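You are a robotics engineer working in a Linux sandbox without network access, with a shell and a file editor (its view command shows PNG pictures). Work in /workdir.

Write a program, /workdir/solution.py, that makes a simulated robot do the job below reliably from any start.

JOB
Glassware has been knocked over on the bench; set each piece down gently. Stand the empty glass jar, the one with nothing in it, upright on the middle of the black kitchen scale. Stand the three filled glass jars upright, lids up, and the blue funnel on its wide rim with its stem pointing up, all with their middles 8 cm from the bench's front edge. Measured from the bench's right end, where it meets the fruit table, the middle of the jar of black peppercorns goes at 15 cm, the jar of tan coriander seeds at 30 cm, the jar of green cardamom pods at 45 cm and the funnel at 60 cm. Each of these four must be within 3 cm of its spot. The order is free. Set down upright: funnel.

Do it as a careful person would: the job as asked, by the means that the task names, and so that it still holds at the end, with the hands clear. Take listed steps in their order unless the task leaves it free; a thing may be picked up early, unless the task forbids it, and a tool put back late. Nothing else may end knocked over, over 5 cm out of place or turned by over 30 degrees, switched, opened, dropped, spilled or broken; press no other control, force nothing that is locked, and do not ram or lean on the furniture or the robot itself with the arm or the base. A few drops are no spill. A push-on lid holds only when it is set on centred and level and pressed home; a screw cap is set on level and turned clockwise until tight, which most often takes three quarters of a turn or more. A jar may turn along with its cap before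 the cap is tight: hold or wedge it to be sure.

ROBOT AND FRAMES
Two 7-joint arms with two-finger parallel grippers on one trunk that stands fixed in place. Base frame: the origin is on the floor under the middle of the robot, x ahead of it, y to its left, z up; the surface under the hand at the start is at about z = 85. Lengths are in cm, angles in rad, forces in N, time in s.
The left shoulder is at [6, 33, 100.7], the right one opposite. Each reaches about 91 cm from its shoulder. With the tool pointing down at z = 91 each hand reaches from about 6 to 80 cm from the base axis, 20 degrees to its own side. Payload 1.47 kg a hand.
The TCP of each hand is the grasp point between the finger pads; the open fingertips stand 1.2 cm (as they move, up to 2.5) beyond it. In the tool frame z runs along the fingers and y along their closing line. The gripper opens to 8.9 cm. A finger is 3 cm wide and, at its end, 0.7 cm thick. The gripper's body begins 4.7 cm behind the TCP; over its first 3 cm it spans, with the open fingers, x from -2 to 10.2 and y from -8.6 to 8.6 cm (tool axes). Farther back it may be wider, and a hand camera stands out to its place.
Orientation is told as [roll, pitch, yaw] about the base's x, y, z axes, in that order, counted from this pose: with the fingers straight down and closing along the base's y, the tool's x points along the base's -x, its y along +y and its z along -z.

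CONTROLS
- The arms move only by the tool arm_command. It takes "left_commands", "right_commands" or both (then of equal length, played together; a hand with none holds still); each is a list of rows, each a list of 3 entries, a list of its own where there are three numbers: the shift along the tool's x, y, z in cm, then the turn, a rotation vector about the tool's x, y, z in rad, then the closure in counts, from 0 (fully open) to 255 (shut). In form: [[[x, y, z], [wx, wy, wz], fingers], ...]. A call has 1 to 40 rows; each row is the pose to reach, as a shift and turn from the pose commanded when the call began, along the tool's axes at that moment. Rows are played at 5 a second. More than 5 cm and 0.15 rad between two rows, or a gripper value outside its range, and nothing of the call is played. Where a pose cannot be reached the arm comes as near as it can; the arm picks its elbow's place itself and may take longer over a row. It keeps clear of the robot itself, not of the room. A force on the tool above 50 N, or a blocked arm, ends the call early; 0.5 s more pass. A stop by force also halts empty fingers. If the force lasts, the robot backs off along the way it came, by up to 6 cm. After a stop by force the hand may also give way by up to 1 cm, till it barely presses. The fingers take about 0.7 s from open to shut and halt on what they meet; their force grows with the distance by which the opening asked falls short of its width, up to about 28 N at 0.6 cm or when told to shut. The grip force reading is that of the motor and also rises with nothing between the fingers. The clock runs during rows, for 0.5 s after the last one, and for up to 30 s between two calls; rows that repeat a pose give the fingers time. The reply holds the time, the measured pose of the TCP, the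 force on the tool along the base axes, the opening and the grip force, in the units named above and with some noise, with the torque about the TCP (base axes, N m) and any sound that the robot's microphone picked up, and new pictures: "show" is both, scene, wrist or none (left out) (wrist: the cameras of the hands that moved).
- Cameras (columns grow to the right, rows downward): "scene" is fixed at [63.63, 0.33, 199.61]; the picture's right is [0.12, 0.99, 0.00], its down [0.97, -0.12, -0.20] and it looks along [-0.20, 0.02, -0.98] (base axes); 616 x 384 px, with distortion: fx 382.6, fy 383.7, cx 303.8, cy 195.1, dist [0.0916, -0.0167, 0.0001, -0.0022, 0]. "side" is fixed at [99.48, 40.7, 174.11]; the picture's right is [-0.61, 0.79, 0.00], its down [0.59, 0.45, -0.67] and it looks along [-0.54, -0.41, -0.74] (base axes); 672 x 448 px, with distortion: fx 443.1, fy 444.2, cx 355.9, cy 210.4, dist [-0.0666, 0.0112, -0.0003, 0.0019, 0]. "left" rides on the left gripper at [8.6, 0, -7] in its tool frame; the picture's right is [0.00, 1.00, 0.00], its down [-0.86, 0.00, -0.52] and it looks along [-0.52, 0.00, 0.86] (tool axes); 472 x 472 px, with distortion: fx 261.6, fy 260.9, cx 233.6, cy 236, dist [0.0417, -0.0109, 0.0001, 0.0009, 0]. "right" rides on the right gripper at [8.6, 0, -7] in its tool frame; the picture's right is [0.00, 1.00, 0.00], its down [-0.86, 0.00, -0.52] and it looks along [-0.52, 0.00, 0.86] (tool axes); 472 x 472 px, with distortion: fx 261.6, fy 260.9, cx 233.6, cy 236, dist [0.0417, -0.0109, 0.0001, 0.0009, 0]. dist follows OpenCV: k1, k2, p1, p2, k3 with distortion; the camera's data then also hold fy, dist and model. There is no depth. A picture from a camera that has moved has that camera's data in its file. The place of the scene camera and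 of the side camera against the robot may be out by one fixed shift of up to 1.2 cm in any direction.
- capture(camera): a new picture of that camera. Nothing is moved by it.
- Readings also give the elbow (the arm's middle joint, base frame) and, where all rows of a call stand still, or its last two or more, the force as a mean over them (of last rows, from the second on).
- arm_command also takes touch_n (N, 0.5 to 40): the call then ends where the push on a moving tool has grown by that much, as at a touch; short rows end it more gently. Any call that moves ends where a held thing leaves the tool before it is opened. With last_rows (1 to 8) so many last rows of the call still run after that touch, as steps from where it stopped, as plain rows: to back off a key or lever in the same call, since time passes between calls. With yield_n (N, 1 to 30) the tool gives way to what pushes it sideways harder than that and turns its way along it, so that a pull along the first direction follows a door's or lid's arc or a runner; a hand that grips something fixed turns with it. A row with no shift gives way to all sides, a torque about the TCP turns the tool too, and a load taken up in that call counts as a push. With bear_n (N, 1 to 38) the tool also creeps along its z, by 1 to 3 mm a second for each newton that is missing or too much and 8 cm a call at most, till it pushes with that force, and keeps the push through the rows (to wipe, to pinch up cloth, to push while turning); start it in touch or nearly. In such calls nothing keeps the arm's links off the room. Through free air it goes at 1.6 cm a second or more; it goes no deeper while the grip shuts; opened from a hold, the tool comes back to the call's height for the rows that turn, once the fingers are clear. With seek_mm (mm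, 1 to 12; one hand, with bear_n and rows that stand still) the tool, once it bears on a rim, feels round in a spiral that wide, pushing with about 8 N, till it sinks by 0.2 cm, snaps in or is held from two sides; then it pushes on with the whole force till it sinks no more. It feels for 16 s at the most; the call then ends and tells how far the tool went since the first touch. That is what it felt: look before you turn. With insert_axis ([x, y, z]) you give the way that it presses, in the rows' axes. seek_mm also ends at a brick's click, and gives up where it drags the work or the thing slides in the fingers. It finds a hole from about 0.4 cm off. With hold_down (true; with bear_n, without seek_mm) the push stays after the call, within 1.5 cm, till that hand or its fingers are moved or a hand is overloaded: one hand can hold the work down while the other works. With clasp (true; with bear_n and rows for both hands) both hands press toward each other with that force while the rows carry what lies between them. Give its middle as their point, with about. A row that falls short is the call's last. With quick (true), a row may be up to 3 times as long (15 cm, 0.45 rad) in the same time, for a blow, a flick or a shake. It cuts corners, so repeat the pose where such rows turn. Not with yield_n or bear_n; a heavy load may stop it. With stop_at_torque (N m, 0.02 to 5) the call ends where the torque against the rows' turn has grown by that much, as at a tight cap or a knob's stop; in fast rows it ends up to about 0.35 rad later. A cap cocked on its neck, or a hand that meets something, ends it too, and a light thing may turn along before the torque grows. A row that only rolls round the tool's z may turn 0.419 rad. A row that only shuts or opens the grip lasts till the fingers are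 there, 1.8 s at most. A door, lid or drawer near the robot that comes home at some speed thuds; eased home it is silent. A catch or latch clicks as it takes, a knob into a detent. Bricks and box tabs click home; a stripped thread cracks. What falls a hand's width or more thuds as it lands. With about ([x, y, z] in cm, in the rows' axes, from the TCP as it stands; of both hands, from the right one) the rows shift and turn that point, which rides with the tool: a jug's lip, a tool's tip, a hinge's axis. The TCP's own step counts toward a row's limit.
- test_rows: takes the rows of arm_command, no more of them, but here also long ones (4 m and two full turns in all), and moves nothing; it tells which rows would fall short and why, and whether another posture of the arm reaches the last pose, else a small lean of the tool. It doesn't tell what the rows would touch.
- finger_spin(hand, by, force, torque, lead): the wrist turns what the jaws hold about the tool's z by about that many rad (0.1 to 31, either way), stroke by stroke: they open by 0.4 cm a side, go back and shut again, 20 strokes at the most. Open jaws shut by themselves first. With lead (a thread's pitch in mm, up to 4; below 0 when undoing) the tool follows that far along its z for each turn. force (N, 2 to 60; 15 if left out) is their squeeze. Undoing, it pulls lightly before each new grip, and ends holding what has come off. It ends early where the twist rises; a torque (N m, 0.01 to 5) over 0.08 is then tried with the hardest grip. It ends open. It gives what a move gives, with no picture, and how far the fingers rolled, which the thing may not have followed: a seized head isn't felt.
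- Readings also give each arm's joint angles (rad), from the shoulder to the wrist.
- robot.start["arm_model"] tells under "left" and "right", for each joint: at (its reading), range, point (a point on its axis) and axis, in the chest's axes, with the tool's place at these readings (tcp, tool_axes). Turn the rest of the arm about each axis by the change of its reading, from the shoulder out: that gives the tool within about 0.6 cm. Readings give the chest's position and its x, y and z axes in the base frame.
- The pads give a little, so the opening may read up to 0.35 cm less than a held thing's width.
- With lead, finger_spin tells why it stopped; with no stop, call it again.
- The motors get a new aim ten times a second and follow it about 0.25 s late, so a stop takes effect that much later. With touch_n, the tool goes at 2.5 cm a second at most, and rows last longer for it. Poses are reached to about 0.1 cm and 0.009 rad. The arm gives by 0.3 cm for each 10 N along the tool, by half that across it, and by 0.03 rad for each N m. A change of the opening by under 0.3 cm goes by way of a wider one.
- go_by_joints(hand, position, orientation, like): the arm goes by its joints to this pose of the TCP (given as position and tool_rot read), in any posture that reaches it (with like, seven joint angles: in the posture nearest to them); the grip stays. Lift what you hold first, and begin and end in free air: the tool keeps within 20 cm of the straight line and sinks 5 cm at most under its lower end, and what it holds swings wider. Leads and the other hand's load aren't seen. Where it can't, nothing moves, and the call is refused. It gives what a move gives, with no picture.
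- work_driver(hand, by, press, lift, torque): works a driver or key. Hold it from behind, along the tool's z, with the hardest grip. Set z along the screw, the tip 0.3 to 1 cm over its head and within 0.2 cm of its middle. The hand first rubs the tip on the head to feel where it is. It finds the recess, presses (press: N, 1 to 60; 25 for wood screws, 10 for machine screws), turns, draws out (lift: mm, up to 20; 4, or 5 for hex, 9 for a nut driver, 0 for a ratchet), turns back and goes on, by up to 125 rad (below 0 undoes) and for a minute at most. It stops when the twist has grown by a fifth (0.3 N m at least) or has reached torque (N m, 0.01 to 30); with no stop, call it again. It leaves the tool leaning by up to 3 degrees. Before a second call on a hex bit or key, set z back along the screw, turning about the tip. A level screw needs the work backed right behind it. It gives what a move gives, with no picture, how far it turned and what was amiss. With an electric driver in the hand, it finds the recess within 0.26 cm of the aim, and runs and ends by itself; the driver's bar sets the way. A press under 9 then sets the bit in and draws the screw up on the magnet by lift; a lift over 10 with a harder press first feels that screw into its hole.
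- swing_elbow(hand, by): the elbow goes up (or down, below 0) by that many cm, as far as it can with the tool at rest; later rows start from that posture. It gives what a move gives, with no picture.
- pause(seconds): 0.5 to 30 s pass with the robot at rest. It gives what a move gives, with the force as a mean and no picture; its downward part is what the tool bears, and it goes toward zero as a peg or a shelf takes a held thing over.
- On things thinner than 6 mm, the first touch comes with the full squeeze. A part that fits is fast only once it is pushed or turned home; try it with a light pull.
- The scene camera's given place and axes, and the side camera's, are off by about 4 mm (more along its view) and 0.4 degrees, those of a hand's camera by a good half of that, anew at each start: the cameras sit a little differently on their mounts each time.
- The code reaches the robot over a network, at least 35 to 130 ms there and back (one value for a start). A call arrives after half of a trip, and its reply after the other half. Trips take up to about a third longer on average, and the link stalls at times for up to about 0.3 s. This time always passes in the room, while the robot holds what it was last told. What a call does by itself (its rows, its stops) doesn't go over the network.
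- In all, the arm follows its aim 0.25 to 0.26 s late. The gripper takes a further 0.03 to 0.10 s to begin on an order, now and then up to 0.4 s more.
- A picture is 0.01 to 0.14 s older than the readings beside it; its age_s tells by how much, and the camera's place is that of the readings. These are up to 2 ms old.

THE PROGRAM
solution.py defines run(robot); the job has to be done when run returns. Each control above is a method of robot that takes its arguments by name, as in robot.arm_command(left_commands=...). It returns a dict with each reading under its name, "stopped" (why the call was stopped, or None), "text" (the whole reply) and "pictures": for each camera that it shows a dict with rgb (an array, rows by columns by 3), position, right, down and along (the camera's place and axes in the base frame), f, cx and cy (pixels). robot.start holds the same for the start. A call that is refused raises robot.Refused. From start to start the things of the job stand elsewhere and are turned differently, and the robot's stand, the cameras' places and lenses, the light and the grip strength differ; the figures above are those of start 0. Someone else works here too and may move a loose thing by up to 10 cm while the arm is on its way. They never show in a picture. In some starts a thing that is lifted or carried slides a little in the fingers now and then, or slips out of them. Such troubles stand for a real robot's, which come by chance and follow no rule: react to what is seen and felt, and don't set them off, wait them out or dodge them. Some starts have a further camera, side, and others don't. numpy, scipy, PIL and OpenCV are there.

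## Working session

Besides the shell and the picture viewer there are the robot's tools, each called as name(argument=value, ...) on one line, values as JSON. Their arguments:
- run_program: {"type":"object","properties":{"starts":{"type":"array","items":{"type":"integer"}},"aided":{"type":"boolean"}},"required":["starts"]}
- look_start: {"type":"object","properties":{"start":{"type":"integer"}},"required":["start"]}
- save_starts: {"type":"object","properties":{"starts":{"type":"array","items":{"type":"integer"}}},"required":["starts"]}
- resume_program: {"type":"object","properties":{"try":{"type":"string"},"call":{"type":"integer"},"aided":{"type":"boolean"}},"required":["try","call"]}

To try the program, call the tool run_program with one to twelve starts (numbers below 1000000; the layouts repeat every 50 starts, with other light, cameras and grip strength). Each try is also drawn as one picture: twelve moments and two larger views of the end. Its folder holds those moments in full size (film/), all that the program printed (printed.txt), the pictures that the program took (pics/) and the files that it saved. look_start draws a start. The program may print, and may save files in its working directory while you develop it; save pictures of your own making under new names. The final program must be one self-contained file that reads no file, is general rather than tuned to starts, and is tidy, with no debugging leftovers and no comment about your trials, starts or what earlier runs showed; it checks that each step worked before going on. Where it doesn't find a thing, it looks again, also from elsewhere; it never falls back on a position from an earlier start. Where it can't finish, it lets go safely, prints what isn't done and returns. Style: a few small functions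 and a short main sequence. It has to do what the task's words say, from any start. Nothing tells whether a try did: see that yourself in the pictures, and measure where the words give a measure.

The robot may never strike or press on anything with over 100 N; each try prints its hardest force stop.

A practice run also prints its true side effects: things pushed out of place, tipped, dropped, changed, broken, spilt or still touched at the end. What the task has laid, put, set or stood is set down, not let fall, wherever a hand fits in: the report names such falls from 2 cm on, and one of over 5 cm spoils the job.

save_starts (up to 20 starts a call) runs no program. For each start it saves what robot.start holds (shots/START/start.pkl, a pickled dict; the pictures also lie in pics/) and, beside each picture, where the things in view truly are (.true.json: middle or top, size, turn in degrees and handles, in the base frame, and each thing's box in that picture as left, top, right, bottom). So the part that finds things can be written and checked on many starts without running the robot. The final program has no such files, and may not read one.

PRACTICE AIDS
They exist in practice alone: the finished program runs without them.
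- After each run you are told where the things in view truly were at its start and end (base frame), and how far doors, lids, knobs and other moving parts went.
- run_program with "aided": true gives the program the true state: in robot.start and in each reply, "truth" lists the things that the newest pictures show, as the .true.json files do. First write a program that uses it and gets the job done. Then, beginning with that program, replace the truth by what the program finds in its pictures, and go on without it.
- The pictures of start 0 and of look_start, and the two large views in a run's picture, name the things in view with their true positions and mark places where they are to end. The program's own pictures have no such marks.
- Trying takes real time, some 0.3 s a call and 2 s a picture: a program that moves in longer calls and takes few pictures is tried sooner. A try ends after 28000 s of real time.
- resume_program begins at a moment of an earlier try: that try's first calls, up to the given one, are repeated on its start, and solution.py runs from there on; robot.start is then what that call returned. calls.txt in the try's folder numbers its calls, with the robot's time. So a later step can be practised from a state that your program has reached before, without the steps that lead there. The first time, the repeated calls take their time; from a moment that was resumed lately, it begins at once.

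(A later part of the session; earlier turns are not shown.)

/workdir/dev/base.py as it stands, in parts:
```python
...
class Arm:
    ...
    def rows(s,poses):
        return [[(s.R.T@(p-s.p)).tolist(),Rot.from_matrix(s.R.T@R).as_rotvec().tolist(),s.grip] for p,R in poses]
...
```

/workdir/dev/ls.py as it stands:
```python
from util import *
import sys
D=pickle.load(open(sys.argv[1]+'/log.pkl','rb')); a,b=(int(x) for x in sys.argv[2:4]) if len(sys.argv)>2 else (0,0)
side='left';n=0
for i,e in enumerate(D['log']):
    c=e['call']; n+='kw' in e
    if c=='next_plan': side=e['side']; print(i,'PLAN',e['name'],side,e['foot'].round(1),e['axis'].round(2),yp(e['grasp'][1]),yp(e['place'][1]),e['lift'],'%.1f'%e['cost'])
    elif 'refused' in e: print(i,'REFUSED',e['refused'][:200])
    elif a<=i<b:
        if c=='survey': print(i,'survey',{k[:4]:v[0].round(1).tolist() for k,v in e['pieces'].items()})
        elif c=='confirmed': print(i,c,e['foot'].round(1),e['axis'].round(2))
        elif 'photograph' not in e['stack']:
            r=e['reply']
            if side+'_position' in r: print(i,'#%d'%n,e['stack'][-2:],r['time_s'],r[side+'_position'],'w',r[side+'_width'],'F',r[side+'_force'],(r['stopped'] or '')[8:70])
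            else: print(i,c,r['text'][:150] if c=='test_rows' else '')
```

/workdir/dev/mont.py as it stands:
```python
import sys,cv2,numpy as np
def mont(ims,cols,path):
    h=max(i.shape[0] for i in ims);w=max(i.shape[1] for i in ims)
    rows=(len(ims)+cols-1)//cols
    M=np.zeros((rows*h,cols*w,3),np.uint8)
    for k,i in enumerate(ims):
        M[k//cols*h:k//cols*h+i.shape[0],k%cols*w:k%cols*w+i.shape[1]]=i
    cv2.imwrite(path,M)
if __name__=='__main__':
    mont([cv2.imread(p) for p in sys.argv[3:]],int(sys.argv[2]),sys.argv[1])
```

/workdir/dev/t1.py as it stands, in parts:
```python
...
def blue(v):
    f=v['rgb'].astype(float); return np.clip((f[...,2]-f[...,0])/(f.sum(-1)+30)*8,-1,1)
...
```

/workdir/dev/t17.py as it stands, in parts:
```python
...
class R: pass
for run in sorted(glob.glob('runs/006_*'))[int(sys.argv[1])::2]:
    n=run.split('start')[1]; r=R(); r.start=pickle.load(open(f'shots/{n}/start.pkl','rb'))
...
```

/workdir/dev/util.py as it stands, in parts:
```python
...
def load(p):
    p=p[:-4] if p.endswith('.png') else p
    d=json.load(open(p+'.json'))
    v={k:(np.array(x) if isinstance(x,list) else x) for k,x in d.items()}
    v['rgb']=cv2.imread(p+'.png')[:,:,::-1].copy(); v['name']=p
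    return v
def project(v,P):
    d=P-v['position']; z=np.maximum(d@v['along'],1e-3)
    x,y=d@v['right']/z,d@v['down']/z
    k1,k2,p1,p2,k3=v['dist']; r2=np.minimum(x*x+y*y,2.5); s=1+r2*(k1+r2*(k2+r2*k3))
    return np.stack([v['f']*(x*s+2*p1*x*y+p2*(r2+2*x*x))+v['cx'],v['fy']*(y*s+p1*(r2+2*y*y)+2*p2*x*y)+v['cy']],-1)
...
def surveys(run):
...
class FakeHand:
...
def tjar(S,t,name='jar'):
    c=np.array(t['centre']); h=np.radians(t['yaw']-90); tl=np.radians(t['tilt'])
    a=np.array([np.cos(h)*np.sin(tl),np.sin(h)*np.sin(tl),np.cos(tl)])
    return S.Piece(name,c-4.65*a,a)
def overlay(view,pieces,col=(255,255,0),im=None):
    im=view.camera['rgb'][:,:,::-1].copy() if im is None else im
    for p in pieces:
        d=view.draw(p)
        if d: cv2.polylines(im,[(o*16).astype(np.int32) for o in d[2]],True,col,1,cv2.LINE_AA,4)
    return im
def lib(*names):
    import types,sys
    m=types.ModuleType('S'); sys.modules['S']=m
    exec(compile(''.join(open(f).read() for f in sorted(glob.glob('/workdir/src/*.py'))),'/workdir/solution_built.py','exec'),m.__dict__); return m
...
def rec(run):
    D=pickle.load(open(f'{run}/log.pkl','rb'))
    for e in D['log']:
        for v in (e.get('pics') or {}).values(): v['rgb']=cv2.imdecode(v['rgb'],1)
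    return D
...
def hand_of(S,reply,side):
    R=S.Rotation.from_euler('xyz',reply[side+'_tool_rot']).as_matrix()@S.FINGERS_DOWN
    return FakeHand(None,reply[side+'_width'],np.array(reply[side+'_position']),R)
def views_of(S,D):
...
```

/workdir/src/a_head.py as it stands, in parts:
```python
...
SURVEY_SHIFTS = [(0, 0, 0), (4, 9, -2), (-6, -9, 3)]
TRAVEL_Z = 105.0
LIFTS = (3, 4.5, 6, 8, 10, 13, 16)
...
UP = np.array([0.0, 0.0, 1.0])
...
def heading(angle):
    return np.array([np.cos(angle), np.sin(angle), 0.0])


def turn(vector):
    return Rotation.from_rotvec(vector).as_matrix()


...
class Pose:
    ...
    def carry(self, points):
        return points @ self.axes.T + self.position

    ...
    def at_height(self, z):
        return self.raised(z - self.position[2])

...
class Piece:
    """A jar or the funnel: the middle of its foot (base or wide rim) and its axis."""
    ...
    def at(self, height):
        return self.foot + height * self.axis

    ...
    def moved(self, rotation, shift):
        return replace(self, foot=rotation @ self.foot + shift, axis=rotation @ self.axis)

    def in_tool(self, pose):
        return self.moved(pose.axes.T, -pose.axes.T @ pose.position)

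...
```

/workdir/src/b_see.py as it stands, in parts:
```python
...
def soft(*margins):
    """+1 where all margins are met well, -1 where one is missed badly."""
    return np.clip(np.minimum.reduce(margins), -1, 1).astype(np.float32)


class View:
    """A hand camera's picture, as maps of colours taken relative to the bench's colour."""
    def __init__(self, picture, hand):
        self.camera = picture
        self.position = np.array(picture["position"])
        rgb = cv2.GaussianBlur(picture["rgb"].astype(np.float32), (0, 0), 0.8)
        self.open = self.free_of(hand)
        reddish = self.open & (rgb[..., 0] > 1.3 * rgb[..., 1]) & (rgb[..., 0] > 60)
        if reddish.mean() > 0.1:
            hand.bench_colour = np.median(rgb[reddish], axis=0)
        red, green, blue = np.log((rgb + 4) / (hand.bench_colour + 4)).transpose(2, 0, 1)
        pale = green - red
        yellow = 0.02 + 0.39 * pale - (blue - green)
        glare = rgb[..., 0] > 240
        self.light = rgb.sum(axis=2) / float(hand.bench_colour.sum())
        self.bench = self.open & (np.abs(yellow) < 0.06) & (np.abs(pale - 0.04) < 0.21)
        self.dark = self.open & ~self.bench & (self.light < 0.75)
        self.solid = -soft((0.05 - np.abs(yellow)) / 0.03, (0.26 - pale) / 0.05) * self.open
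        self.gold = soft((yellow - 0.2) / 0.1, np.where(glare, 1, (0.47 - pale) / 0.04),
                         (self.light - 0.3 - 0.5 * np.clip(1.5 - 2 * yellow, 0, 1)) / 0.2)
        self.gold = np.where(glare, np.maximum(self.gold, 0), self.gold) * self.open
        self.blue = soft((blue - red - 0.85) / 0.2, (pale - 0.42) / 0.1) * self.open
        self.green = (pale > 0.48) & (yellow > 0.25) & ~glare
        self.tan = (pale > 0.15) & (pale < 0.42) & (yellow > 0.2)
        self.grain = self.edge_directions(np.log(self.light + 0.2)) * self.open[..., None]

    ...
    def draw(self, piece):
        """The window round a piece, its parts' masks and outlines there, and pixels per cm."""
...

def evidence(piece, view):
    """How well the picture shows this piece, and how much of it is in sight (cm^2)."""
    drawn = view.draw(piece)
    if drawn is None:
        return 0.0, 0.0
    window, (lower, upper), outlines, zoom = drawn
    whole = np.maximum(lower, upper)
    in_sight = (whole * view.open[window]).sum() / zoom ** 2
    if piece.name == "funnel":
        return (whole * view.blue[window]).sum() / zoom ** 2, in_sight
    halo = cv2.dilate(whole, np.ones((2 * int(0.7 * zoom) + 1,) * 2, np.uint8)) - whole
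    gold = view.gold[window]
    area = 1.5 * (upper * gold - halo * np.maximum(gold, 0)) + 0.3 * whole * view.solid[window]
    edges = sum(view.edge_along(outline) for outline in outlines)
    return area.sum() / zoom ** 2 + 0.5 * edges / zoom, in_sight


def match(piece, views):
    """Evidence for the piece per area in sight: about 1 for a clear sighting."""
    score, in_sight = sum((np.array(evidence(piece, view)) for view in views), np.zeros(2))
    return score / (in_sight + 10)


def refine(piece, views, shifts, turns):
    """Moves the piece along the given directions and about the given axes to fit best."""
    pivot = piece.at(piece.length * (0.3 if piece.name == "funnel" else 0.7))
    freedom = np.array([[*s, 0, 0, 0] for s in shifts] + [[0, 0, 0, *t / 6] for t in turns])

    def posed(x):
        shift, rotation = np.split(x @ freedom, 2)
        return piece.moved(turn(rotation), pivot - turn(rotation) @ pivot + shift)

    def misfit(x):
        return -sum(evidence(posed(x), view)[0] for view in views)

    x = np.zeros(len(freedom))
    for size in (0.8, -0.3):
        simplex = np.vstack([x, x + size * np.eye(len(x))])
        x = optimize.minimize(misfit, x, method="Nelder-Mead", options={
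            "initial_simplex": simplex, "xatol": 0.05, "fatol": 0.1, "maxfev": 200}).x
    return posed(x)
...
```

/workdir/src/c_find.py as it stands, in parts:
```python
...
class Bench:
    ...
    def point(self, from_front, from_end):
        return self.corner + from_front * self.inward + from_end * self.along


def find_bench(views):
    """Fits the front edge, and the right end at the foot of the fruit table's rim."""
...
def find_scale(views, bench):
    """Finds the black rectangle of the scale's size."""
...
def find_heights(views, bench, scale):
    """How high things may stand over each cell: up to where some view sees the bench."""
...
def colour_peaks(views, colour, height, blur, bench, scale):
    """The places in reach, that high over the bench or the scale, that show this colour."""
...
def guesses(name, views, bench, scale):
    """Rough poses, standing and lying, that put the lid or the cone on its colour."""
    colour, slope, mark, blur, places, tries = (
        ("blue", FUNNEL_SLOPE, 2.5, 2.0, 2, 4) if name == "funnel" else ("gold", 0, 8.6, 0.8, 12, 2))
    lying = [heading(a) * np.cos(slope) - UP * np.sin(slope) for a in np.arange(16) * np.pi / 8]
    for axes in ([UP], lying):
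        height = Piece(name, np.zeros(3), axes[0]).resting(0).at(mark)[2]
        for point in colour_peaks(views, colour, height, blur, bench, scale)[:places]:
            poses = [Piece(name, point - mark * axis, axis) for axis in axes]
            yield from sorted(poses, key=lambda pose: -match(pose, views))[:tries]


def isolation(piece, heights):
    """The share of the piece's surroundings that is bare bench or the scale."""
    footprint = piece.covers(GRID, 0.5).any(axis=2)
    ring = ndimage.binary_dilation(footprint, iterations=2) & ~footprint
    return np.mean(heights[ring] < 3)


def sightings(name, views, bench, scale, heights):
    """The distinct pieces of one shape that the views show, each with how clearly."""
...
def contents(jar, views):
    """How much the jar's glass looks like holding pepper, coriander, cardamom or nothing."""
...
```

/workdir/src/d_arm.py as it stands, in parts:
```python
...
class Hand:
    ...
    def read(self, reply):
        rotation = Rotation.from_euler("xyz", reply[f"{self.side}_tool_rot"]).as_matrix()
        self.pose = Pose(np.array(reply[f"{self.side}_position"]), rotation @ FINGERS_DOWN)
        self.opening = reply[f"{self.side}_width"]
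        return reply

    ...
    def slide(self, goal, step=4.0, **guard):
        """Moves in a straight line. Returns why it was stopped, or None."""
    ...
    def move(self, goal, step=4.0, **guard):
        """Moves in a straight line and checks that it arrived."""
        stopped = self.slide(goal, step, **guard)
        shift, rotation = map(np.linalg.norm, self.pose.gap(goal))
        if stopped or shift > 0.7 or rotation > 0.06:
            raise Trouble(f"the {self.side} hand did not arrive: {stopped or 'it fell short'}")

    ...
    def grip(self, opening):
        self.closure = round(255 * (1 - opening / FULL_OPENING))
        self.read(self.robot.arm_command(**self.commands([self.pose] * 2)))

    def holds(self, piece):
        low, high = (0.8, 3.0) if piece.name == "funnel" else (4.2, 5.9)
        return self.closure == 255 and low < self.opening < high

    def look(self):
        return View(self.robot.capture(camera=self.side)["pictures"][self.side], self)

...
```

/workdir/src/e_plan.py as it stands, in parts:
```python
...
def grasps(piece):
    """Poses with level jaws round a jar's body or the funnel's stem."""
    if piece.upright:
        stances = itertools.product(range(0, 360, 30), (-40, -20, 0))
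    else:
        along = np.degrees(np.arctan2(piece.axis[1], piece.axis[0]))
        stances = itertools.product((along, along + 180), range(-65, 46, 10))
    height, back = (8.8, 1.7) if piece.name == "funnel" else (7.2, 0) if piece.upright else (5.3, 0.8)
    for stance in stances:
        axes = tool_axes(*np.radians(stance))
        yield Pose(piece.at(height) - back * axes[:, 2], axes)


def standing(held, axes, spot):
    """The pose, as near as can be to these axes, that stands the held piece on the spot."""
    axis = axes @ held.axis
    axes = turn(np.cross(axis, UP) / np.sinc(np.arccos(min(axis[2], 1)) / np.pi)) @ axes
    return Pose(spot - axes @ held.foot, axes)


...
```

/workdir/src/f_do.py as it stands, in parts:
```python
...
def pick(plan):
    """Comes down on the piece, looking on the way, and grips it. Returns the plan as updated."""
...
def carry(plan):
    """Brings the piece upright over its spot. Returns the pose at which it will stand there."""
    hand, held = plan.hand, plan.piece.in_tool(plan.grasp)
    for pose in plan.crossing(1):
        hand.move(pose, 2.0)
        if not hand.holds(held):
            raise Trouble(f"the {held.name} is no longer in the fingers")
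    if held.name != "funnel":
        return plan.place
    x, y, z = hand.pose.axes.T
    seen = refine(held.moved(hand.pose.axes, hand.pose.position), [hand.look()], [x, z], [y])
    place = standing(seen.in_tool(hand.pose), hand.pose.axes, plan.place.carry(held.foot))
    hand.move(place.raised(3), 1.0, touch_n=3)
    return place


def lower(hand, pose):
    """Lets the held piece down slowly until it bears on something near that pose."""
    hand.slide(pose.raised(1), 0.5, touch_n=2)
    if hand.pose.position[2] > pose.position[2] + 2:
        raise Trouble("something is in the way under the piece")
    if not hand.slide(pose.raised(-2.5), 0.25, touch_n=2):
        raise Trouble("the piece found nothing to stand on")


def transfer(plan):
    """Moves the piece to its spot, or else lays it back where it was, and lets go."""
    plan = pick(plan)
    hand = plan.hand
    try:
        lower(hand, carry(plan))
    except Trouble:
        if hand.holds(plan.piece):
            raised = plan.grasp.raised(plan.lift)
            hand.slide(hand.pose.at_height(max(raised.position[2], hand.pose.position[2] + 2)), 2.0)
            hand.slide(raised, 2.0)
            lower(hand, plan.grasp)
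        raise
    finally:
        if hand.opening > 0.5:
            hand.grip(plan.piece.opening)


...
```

```bash
cd /workdir && python3 dev/ls.py runs/007_start2 9 22 | head -16;  python3 dev/ls.py runs/007_start2 145 155 | tail -12; cat > dev/sv.py <<'E'
from util import *
import sys
S=lib(); D=rec(sys.argv[1]); VV=views_of(S,D); i=int(sys.argv[2]); e=D['log'][i]
V=[];k=i-1
while 'photograph' in D['log'][k].get('stack',[]): V=VV[k]+V; k-=1
P=[S.Piece(n,*p) for n,p in e['pieces'].items()]
mont([overlay(v,P) for v in V[-8:]],4,'out/a.png')
E
python3 dev/sv.py runs/007_start2 162
```

```text
9 PLAN pepper jar right [ 67.6 -33.7  85. ] [0. 0. 1.] (270, -20) (270, -20) 8 1.4
10 #9 ['pick', 'grip'] 32.4 [35.87, -39.9, 120.02] w 7.68 F [0.2, 0.6, 0.0] 
11 #10 ['pick', 'travel'] 34.9 [67.62, -33.7, 104.89] w 7.68 F [-0.2, 0.0, -0.4] 
12 test_rows every row is in reach
13 capture 
14 confirmed [ 67.7 -33.4  85. ] [0. 0. 1.]
15 #13 ['move', 'slide'] 38.3 [67.73, -33.39, 98.29] w 7.68 F [-0.3, -0.3, 0.5] 
16 capture 
17 confirmed [ 67.7 -33.4  85. ] [0. 0. 1.]
18 #15 ['move', 'slide'] 41.4 [67.64, -33.34, 92.19] w 7.68 F [-0.4, 0.3, -0.2] 
19 capture 
20 confirmed [ 67.7 -33.4  85. ] [0. 0. 1.]
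21 #17 ['pick', 'grip'] 42.8 [67.62, -33.35, 92.23] w 5.38 F [-0.6, 0.2, 0.8] 
31 PLAN pepper jar right [ 67.9 -33.7  85. ] [0. 0. 1.] (60, 0) (60, 0) 8 1.5
57 PLAN coriander jar right [ 57.2 -25.8  87.6] [ 0. -1.  0.] (270, -55) (150, 35) 3 2.6
83 PLAN cardamom jar left [ 53.7 -18.9  87.6] [-1.   -0.02  0.  ] (181, -55) (181, 35) 4.5 2.1
145 capture 
146 confirmed [68.8  8.7 90.3] [-0.22  0.9  -0.38]
147 #118 ['pick', 'grip'] 281.2 [66.65, 17.96, 87.91] w 1.82 F [-0.2, 0.2, 0.3] 
148 #119 ['move', 'slide'] 282.9 [66.53, 18.13, 95.9] w 1.82 F [-0.5, 0.9, 0.0] 
149 #120 ['move', 'slide'] 288.4 [31.2, 1.84, 102.53] w 1.82 F [0.1, 0.9, -0.4] 
150 capture 
151 #122 ['move', 'slide'] 291.0 [33.03, -0.26, 98.64] w 1.82 F [1.0, -0.8, 0.3] 
152 #123 ['lower', 'slide'] 292.6 [33.07, -0.25, 96.59] w 1.82 F [0.5, -0.7, -1.2] 
153 #124 ['lower', 'slide'] 294.4 [33.03, -0.24, 95.36] w 1.82 F [0.8, 0.2, -0.3] in row 7 (left hand): the force on the tool changed by as much
154 #125 ['transfer', 'grip'] 295.8 [33.06, -0.28, 95.47] w 4.91 F [-0.7, -0.1, 0.8] 
163 PLAN funnel left [32.   0.7 85. ] [0. 0. 1.] (210, 0) (210, 0) 3 0.4
179 PLAN funnel right [37.4 -0.4 85. ] [0. 0. 1.] (210, 0) (210, 0) 3 0.4
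```

View /workdir/out/a.png

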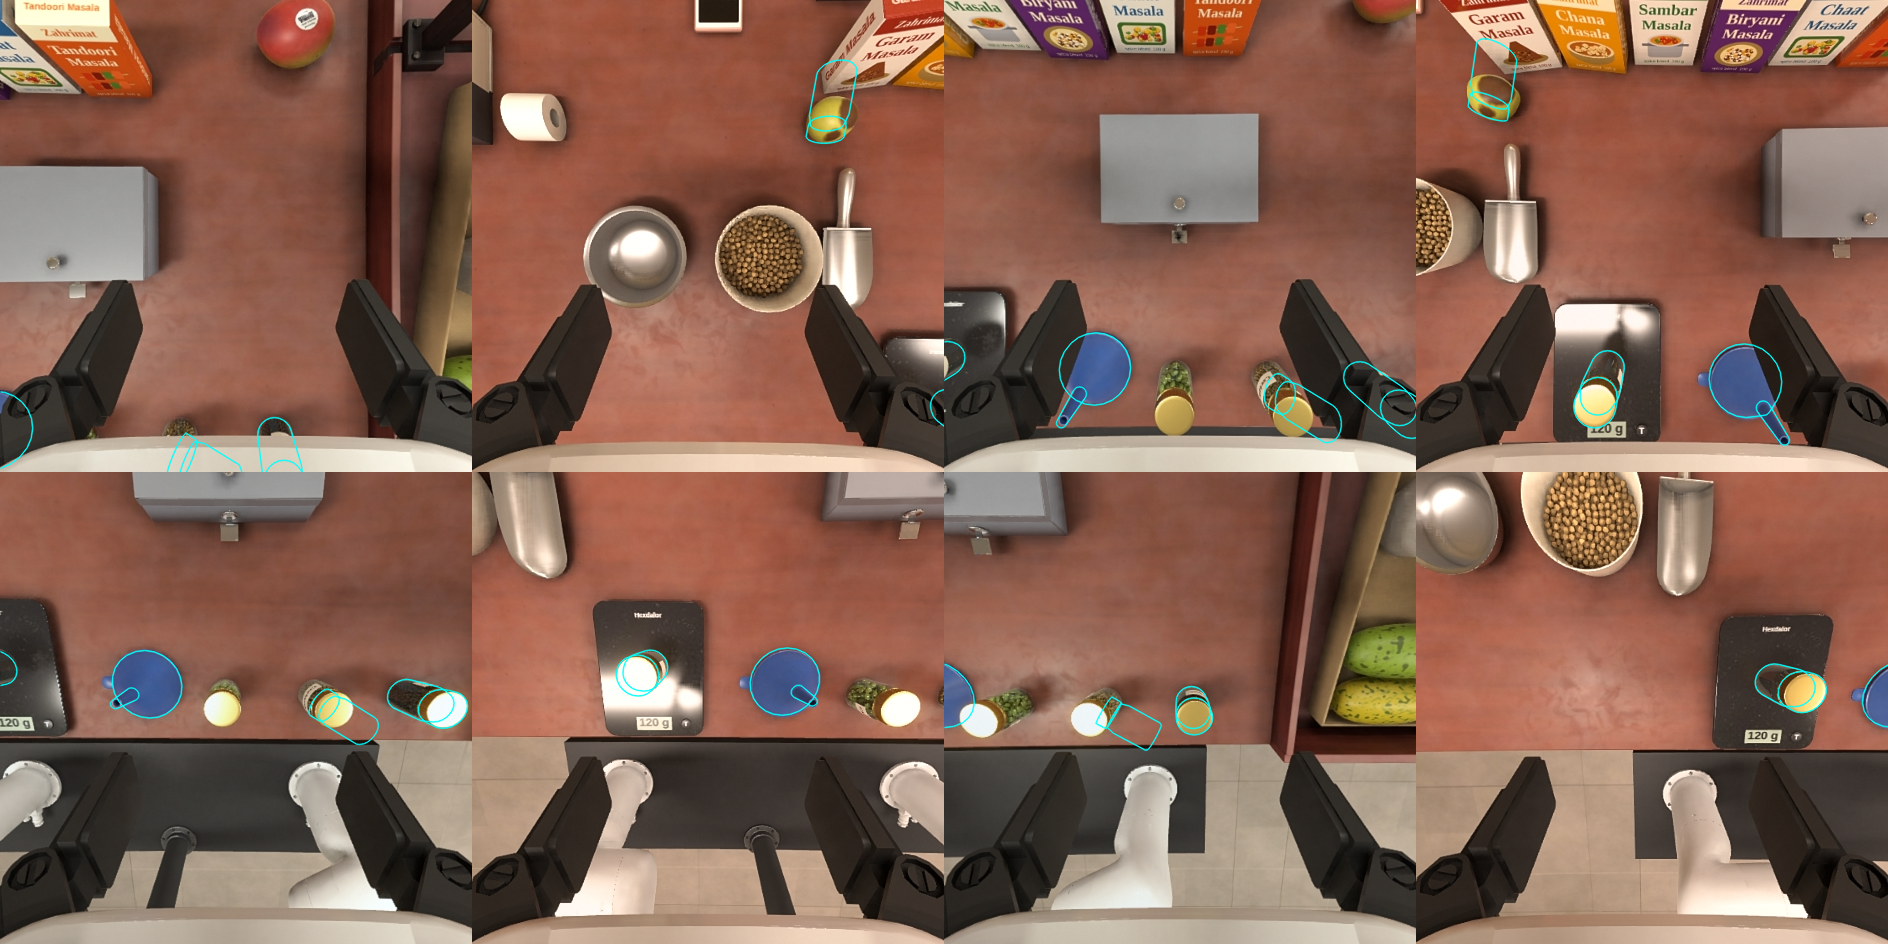

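```bash
cd /workdir && cat >> dev/util.py <<'E'
def rec_surveys(S,run):
    D=rec(run); VV=views_of(S,D); out=[]
    for i,e in enumerate(D['log']):
        if e['call']!='survey': continue
        V=[];k=i-1;T={}
        while 'photograph' in D['log'][k].get('stack',[]):
            V=VV[k]+V
            for t in D['log'][k]['reply'].get('truth',[]):
                if t['name'] in('glass spice jar','funnel','packing bench','kitchen scale pan'): T[(t['name'],)+tuple(np.round(t.get('centre',t.get('top'))))]=t
            k-=1
        out.append(dict(i=i,V=V[:8],truth=list(T.values()),got=e))
    return out
E
cat > dev/t19.py <<'E'
from util import *
import sys
S=lib(); SV=rec_surveys(S,sys.argv[1]); b=S.find_bench(SV[0]['V'])
for sv in SV:
  if sv['i']!=int(sys.argv[2]): continue
  V=sv['V']; sc=S.find_scale(V,b); H=S.find_heights(V,b,sc)
  for t in sv['truth']:
    if t['name']!='glass spice jar': continue
    j=tjar(S,t); P=S.colour_peaks(V,'gold',8.6 if j.upright else 2.62,.8,b,sc); d=np.linalg.norm(P-j.at(8.6),axis=1)
    print(j.foot,'peak rank',d.argmin(),'of',len(P),'%.1f'%d.min(),'match %.2f iso %.2f'%(S.match(j,V),S.isolation(j,H)),np.array([np.divide(*S.evidence(j,v)) for v in V if S.evidence(j,v)[1]>5]),S.contents(j,V))
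E
python3 dev/t19.py runs/007_start2 162; python3 dev/t19.py runs/007_start2 178
```

```text
[35.1  22.9  86.75] peak rank 5 of 17 0.7 match 0.90 iso 1.00 [0.35 1.1  0.45 0.61 1.25] [-0.2  -0.18 -0.2   0.16]
[ 30.4  -12.2   84.95] peak rank 10 of 17 2.1 match 0.63 iso 1.00 [1.09 1.14 0.69 0.11] [-0.08 -0.08  0.33 -1.34]
[ 30.4  -27.4   84.95] peak rank 11 of 17 2.1 match 0.74 iso 1.00 [0.95 1.41 0.05] [-0.19  0.31 -0.2  -0.85]
[ 30.5  -42.1   84.95] peak rank 8 of 17 1.5 match 0.88 iso 0.85 [0.58 1.64] [ 0.48 -0.03 -0.2  -1.5 ]
[35.1  22.9  86.75] peak rank 5 of 17 0.4 match 0.91 iso 1.00 [0.38 1.06 0.46 0.61 1.31] [-0.2  -0.18 -0.2   0.17]
[ 30.4  -12.2   84.95] peak rank 8 of 17 2.1 match 0.62 iso 0.98 [1.06 1.12 0.7  0.09] [-0.08 -0.09  0.33 -1.33]
[ 30.4  -27.4   84.95] peak rank 9 of 17 1.7 match 0.70 iso 1.00 [ 0.93  1.43 -0.06] [-0.19  0.33 -0.2  -0.87]
[ 30.5  -42.1   84.95] peak rank 6 of 17 1.5 match 0.90 iso 0.85 [0.63 1.62] [ 0.49 -0.04 -0.2  -1.49]
```

```bash
cd /workdir && python3 - <<'E'
s=open('src/b_see.py').read()
a=s.index("        self.gold = soft("); b=s.index("        self.blue =")
s=s[:a]+'''        gold = soft((yellow - 0.2) / 0.1, (0.47 - pale) / 0.04,
                    (self.light - 0.3 - 0.5 * np.clip(1.5 - 2 * yellow, 0, 1)) / 0.2)
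        self.lid = np.where(glare, 0.8, gold) * self.open
        self.gold = np.maximum(self.lid, 0) * ~glare
'''+s[b:]
a=s.index("def evidence")
s=s[:a]+'''def evidence(piece, view):
    """How well the picture shows this piece, and how much of it is in sight, in pixels."""
    drawn = view.draw(piece)
    if drawn is None:
        return 0.0, 0.0
    window, (lower, upper), outlines, zoom = drawn
    whole = np.maximum(lower, upper)
    in_sight = (whole * view.open[window]).sum()
    if piece.name == "funnel":
        return (whole * view.blue[window]).sum(), in_sight
    halo = cv2.dilate(whole, np.ones((2 * int(0.7 * zoom) + 1,) * 2, np.uint8)) - whole
    area = (1.5 * (upper * view.lid[window] - halo * view.gold[window])
            + 0.3 * whole * view.solid[window])
    return area.sum() + 0.5 * zoom * sum(map(view.edge_along, outlines)), in_sight


def match(piece, views):
    """Evidence for the piece per pixel in sight: 0.6 or more for a clear sighting."""
    score, in_sight = np.sum([evidence(piece, view) for view in views], axis=0)
    return score / (in_sight + 600)


def refine(piece, views, shifts, turns, pivot):
    """Shifts the piece along some directions, and turns it about some axes, to fit best."""
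    freedom = np.array([[*s, 0, 0, 0] for s in shifts] + [[0, 0, 0, *t / 6] for t in turns])

    def posed(x):
        shift, rotation = np.split(x @ freedom, 2)
        return piece.moved(turn(rotation), pivot - turn(rotation) @ pivot + shift)

    def misfit(x):
        return x @ x - sum(evidence(posed(x), view)[0] for view in views)

    x = np.zeros(len(freedom))
    for size in (0.8, -0.3):
        simplex = np.vstack([x, x + size * np.eye(len(x))])
        x = optimize.minimize(misfit, x, method="Nelder-Mead", options={
            "initial_simplex": simplex, "xatol": 0.05, "fatol": 10, "maxfev": 200}).x
    return posed(x)


def slide_to_fit(piece, views):
    """Refines a resting piece's place and heading."""
    return refine(piece, views, np.eye(3)[:2], [] if piece.upright else [UP], piece.middle)
'''
open('src/b_see.py','w').write(s)
s=open('src/c_find.py').read()
s=s.replace('("gold", 0, 8.6, 0.8, 12, 2)','("lid", 0, 8.6, 0.8, 20, 2)')
open('src/c_find.py','w').write(s)
E
cat > dev/t20.py <<'E'
from util import *
import sys
S=lib(); ims=[]
for run in sys.argv[1:]:
  D=rec(run); VV=views_of(S,D)
  for i,e in enumerate(D['log']):
    if e['call']=='next_plan': name=e['name']
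    if e['call']=='confirmed': c=e
    if e['call']=='arm_command' and e['stack'][-2:]==['pick','grip']: g=hand_of(S,e['reply'],D['log'][i-1].get('side','left')).pose
    if e['call']=='capture' and 'carry' in e['stack'] and name=='funnel':
        v=VV[i][0]; P=v.hand.pose; f=S.Piece(name,c['foot'],c['axis']).in_tool(g).moved(P.axes,P.position)
        s=S.refine(f,[v],[f.axis],[P.axes[:,1]],f.at(8.8))
        s3=S.refine(f,[v],[f.axis,np.cross(f.axis,P.axes[:,1]),P.axes[:,1]],[P.axes[:,1]],f.at(8.8))
        t=[t for t in e['reply']['truth'] if t['name']=='funnel']
        d=lambda p:'%s tilt %.1f m%.2f'%(p.foot.round(1),np.degrees(np.arccos(min(1,p.axis[2]))),S.match(p,[v]))
        print(run[5:],d(f),'|',d(s),'|',d(s3),t and (t[0]['centre'],t[0]['tilt']))
        ims.append(overlay(v,[s],im=overlay(v,[f],(0,0,255))))
mont(ims,4,'out/a.png')
E
sed -i "s/'gold',8.6/'lid',8.6/" dev/t19.py; python3 dev/t19.py runs/007_start2 162; python3 dev/t20.py runs/007_start0 runs/007_start2
```

```text
[35.1  22.9  86.75] peak rank 0 of 16 0.2 match 1.05 iso 1.00 [0.35 1.14 0.45 1.37 1.16] [-0.2  -0.18 -0.2   0.16]
[ 30.4  -12.2   84.95] peak rank 6 of 16 1.7 match 0.82 iso 1.00 [1.08 1.45 1.14 0.15] [-0.08 -0.08  0.33 -1.34]
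[ 30.4  -27.4   84.95] peak rank 9 of 16 2.1 match 0.75 iso 1.00 [0.95 1.39 0.78 0.16] [-0.19  0.31 -0.2  -0.85]
[ 30.5  -42.1   84.95] peak rank 1 of 16 0.4 match 1.07 iso 0.85 [1.   1.64] [ 0.48 -0.03 -0.2  -1.5 ]
007_start0 [35.3 13.1 93. ] tilt 0.1 m0.76 | [35.1 13.3 92.5] tilt 2.0 m0.86 | [35.1 13.1 92.5] tilt 1.7 m0.88 ([35.4, 13.9, 99.0], 1)
007_start2 [30.2  2.8 92.9] tilt 0.3 m0.86 | [30.   3.  92.7] tilt 2.1 m0.89 | [30.   2.8 92.8] tilt 0.5 m0.92 ([30.4, 3.8, 98.9], 0)
007_start2 [30.3  2.7 88. ] tilt 0.2 m0.89 | [30.3  2.7 87.8] tilt 0.4 m0.93 | [30.4  2.6 87.8] tilt 0.5 m0.94 ([30.3, 3.8, 94.3], 0)
```

View /workdir/out/a.png

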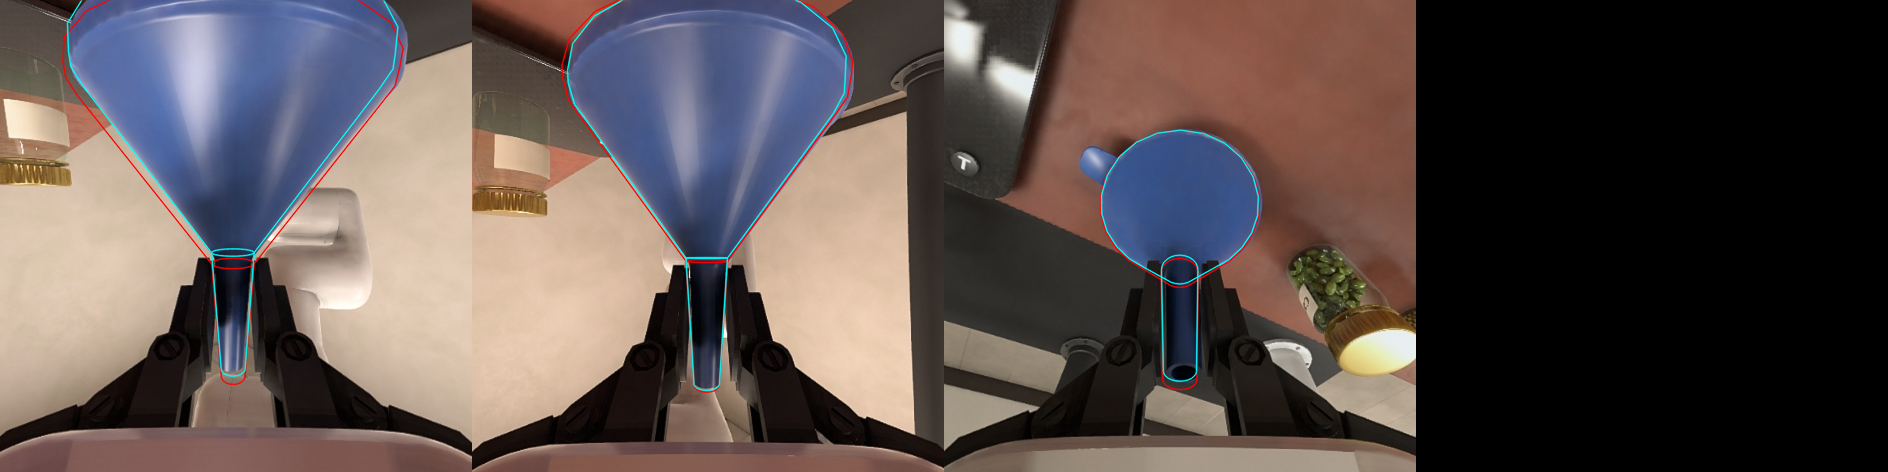

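```bash
cd /workdir && cat > dev/t21.py <<'E'
from util import *
import sys
S=lib(); SV=rec_surveys(S,'runs/007_start2')
sv=[s for s in SV if s['i']==162][0]; ims=[]
for t in sv['truth']:
    if t['name']!='glass spice jar': continue
    j=tjar(S,t)
    for v in sv['V']:
        c=v.project(j.at(9.4)).astype(int)
        if 0<c[0]<472 and 0<c[1]<472 and v.open[c[1],c[0]]:
            print(j.foot[1].round(),v.side,c,v.camera['rgb'][c[1],c[0]],v.hand.bench_colour.round(),v.lid[c[1],c[0]])
            M=np.array([[2,0,80-2*c[0]],[0,2,80-2*c[1]]],float)
            g=np.dstack([v.gold*255,v.bench*255,(v.lid+1)*127]).astype(np.uint8)
            ims.append(np.vstack([cv2.warpAffine(np.ascontiguousarray(i),M,(160,160)) for i in (v.camera['rgb'][:,:,::-1],g)]))
mont(ims,7,'out/a.png')
E
python3 dev/t21.py
```

```text
23.0 left [177 403] [254 239 158] [148.  82.  63.] 0.8
23.0 left [162 202] [255 255 251] [165.  97.  76.] 0.8
23.0 left [386 219] [254 208 110] [165.  97.  75.] 0.8
-12.0 right [220 238] [242 249 215] [134.  84.  68.] 0.8
-12.0 left [426 234] [255 255 251] [165.  97.  76.] 0.8
-12.0 right [ 33 249] [238 245 247] [135.  85.  69.] -1.0
-27.0 right [332 239] [242 228 139] [134.  84.  68.] 0.8
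-27.0 right [144 248] [238 245 248] [135.  85.  69.] -1.0
-42.0 right [443 239] [244 250 253] [134.  84.  68.] 0.8
-42.0 right [248 246] [185 155  79] [135.  85.  69.] 1.0
```

View /workdir/out/a.png

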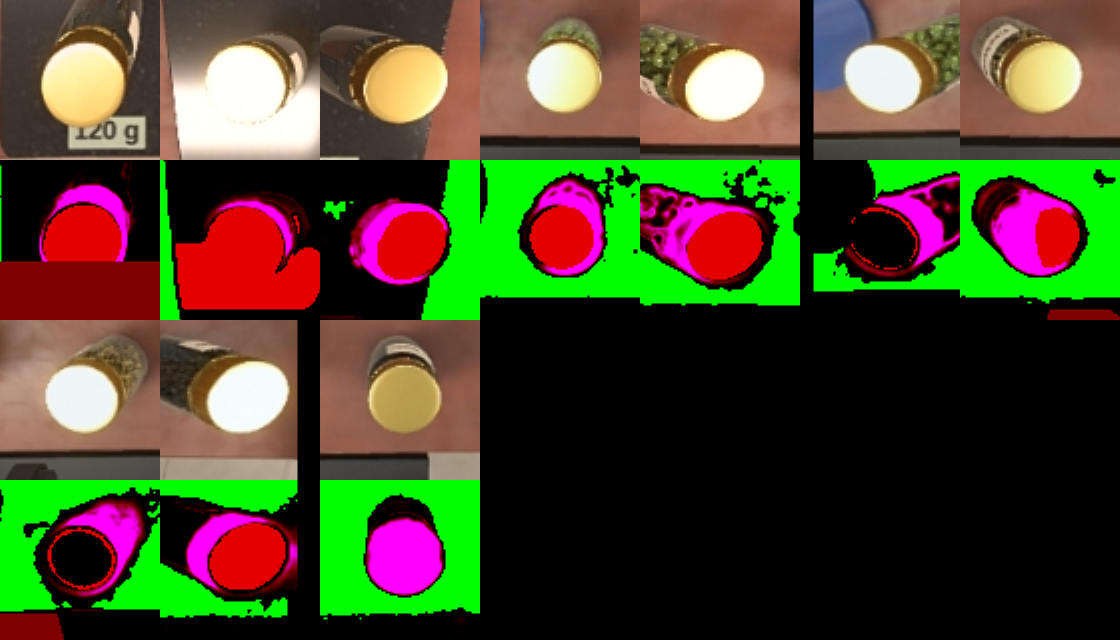

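```bash
cd /workdir && python3 - <<'E'
s=open('src/b_see.py').read()
s=s.replace("glare = rgb[..., 0] > 240","glare = rgb[..., 0] > max(0.93 * np.percentile(rgb[..., 0], 99.9), 200)")
open('src/b_see.py','w').write(s)
s=open('src/f_do.py').read()
a=s.index("    x, y, z = hand.pose.axes.T"); b=s.index("def lower")
s=s[:a]+'''    funnel = held.moved(hand.pose.axes, hand.pose.position)
    seen = refine(funnel, [hand.look()], [funnel.axis], [hand.pose.axes[:, 1]], funnel.at(STEM_GRIP))
    place = standing(seen.in_tool(hand.pose), hand.pose.axes, plan.place.carry(held.foot))
    hand.move(place.raised(2.5), 1.0, touch_n=3)
    return place


'''+s[b:]
a=s.index("def transfer"); b=s.index("def run")
s=s[:a]+'''def put_back(plan):
    """Takes a piece that is still in the fingers back to where it was picked up."""
    hand, raised = plan.hand, plan.grasp.raised(plan.lift)
    for pose in (hand.pose.at_height(max(raised.position[2], hand.pose.position[2] + 2)), raised):
        hand.slide(pose, 2.0)
    if hand.holds(plan.piece):
        with contextlib.suppress(Trouble):
            lower(hand, plan.grasp)
        hand.grip(plan.piece.opening)


def transfer(plan):
    """Moves the piece to its spot and lets go of it there."""
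    plan = pick(plan)
    try:
        lower(plan.hand, carry(plan))
    except Trouble:
        if plan.hand.holds(plan.piece):
            put_back(plan)
        raise
    plan.hand.grip(plan.piece.opening)


'''+s[b:]
open('src/f_do.py','w').write(s)
s=open('src/e_plan.py').read()
s=s.replace('''height, back = (8.8, 1.7) if piece.name == "funnel" else (7.2, 0) if piece.upright else (5.3, 0.8)''','''height, back = (STEM_GRIP if piece.name == "funnel" else TOP_GRIP if piece.upright else SIDE_GRIP)''')
open('src/e_plan.py','w').write(s)
s=open('src/f_do.py').read()
s=s.replace("funnel.at(STEM_GRIP))","funnel.at(STEM_GRIP[0]))")
open('src/f_do.py','w').write(s)
s=open('src/a_head.py').read()
s=s.replace("TRAVEL_Z =","""# Grips, as the height along the piece's axis and how far the TCP stays short of it.
STEM_GRIP, TOP_GRIP, SIDE_GRIP = (8.8, 1.7), (7.2, 0.0), (5.3, 0.8)
TRAVEL_Z =""")
open('src/a_head.py','w').write(s)
E
cat > dev/ev.py <<'E'
"evaluate survey perception on recorded aided runs: prints real/phantom statistics"
from util import *
import sys,time
S=lib(); runs=sys.argv[2:]; part=int(sys.argv[1]); rows=[]
for run in runs[part::2]:
    SV=rec_surveys(S,run); b=S.find_bench(SV[0]['V'])
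    B=[t for sv in SV for t in sv['truth'] if t['name']=='packing bench'][0]['top']; rows.append(('B',run[5:],b.point(8,15)[:2]-[B[0]-5,B[1]-87],b.point(8,60)[:2]-[B[0]-5,B[1]-42]))
    for sv in SV:
        V=sv['V']; sc=S.find_scale(V,b); H=S.find_heights(V,b,sc)
        TJ=[tjar(S,t) for t in sv['truth'] if t['name']=='glass spice jar']; hit=set()
        pan=[t['top'] for t in sv['truth'] if t['name']=='kitchen scale pan']
        if pan: rows.append(('S',run[5:],sv['i'],(sc.top+S.SCALE_PAN_SHIFT*sc.axis-pan[0])[:2]))
        for c,j in S.sightings('jar',V,b,sc,H):
            k=int(np.argmin([np.linalg.norm(t.middle-j.middle) for t in TJ])); e=np.linalg.norm(TJ[k].middle-j.middle); an=np.degrees(np.arccos(min(1,TJ[k].axis@j.axis)))
            real=e<1.5 and an<15
            if real: hit.add(k)
            rows.append(('T' if real else 'F',run[5:],sv['i'],c,S.match(j,V),j.middle,j.axis[2],e,an,S.contents(j,V)))
        for k in set(range(len(TJ)))-hit: rows.append(('M',run[5:],sv['i'],TJ[k].middle,TJ[k].axis))
pickle.dump(rows,open('out/f%d.pkl'%part,'wb'))
E
cat > dev/ev2.py <<'E'
import pickle,numpy as np
np.set_printoptions(precision=2,suppress=True,linewidth=170)
R=pickle.load(open('out/f0.pkl','rb'))+pickle.load(open('out/f1.pkl','rb'))
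f=lambda r:'%s %s %d c%.2f m%.2f %s az%.0f e%.1f %.0f %s'%(r[:5]+(r[5].round(),)+r[6:])
print('bench',np.abs([r[2:] for r in R if r[0]=='B']).max(0).ravel(),np.mean([r[2:] for r in R if r[0]=='B'],0).ravel(),'scale',np.abs([r[3] for r in R if r[0]=='S']).max(0),np.mean([r[3] for r in R if r[0]=='S'],0))
for r in R:
    if r[0]=='M': print(r)
T=[r for r in R if r[0]=='T']; print(len(T),'err',np.percentile([r[7] for r in T],[50,95,100]),np.percentile([r[8] for r in T],[50,95,100]))
sc=lambda r:min(r[3],.7)+r[9].max()
for r in sorted(T,key=sc)[:5]: print(f(r))
for r in sorted(T,key=lambda r:r[3])[:3]: print(f(r))
for r in sorted([r for r in R if r[0]=='F'],key=lambda r:-sc(r))[:10]: print(f(r))
E
cat > dev/ev.sh <<'E'
cd /workdir; export OMP_NUM_THREADS=1; python3 dev/ev.py 0 "$@" & python3 dev/ev.py 1 "$@"; wait; python3 dev/ev2.py
E
sh dev/ev.sh runs/007_*
```

```text
bench [0.4  0.25 0.27 0.25] [ 0.04 -0.11  0.26 -0.11] scale [0.75 0.25] [-0.49 -0.06]
56 err [0.25 0.34 0.37] [0.   0.7  0.74]
T 007_start0 34 c0.60 m0.60 [53.  7. 88.] az0 e0.1 1 [-0.19 -0.2  -0.2   0.19]
T 007_start0 8 c1.20 m1.26 [ 70. -23.  90.] az1 e0.3 0 [-0.14 -0.2  -0.2   0.08]
T 007_start0 86 c0.61 m0.61 [53.  7. 88.] az0 e0.1 1 [-0.19 -0.19 -0.2   0.18]
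T 007_start0 8 c0.61 m0.61 [53.  7. 88.] az0 e0.1 1 [-0.19 -0.2  -0.2   0.18]
T 007_start0 60 c0.62 m0.62 [53.  7. 88.] az0 e0.1 0 [-0.19 -0.2  -0.2   0.18]
T 007_start0 34 c0.53 m0.56 [ 62. -20.  88.] az0 e0.3 1 [-0.19  0.47 -0.2  -1.17]
T 007_start0 8 c0.54 m0.58 [ 62. -20.  88.] az0 e0.3 0 [-0.19  0.48 -0.2  -1.19]
T 007_start0 34 c0.56 m0.61 [54. -9. 88.] az0 e0.1 0 [-0.2  -0.16  0.64 -1.56]
F 007_start2 56 c0.17 m0.46 [58. 53. 88.] az0 e56.6 90 [-0.18  0.49 -0.2  -1.23]
F 007_start0 34 c0.19 m0.46 [60. 59. 88.] az0 e52.7 97 [-0.16  0.39 -0.2  -1.06]
F 007_start2 134 c0.17 m0.49 [59. 53. 88.] az0 e38.4 90 [-0.19  0.4  -0.2  -1.02]
F 007_start2 82 c0.16 m0.47 [59. 53. 88.] az0 e57.1 91 [-0.19  0.4  -0.2  -1.03]
F 007_start2 8 c0.17 m0.49 [59. 53. 88.] az0 e57.0 90 [-0.19  0.4  -0.2  -1.01]
F 007_start2 8 c0.37 m0.51 [80. 32. 90.] az1 e47.9 90 [-0.19 -0.2  -0.2   0.17]
F 007_start2 134 c0.36 m0.53 [81. 32. 90.] az1 e46.4 0 [-0.19 -0.2  -0.2   0.18]
F 007_start2 30 c0.36 m0.49 [80. 32. 90.] az1 e47.8 90 [-0.19 -0.2  -0.2   0.17]
F 007_start2 162 c0.35 m0.49 [80. 32. 90.] az1 e46.3 0 [-0.19 -0.2  -0.2   0.17]
F 007_start0 86 c0.20 m0.47 [60. 58. 88.] az0 e51.6 91 [-0.16  0.32 -0.2  -0.91]
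```

```bash
cd /workdir && cat > dev/t22.py <<'E'
from util import *
import sys
S=lib(); ims=[]
SS=[rec_surveys(S,r)[0] for r in sorted(glob.glob('runs/007_*'))]
for r in sorted(glob.glob('runs/006_*')):
    sv=surveys(r)[0]; SS.append(dict(V=[S.View(v,FakeHand(v)) for v in sv['views'] if v['cam']!='scene'],truth=sv['truth']))
for sv in SS:
  for t in sv['truth']:
    if t['name']!='glass spice jar' or t['tilt']>20: continue
    j=S.slide_to_fit(tjar(S,t),sv['V'])
    for v in sv['V']:
        c=v.project(j.at(4)).astype(int)
        if 0<c[0]<472 and 0<c[1]<472 and v.open[c[1],c[0]]:
            M=np.array([[3,0,120-3*c[0]],[0,3,120-3*c[1]]],float)
            im=cv2.warpAffine(np.ascontiguousarray(v.camera['rgb'][:,:,::-1]),M,(240,240),flags=cv2.INTER_CUBIC)
            cv2.putText(im,'%.2f'%(S.contents(j,[v])[0]+.2),(3,15),0,.5,(255,255,255),1); ims.append(im)
mont(ims,7,'out/a.png')
E
python3 dev/t22.py
```

```text
(no output)
```

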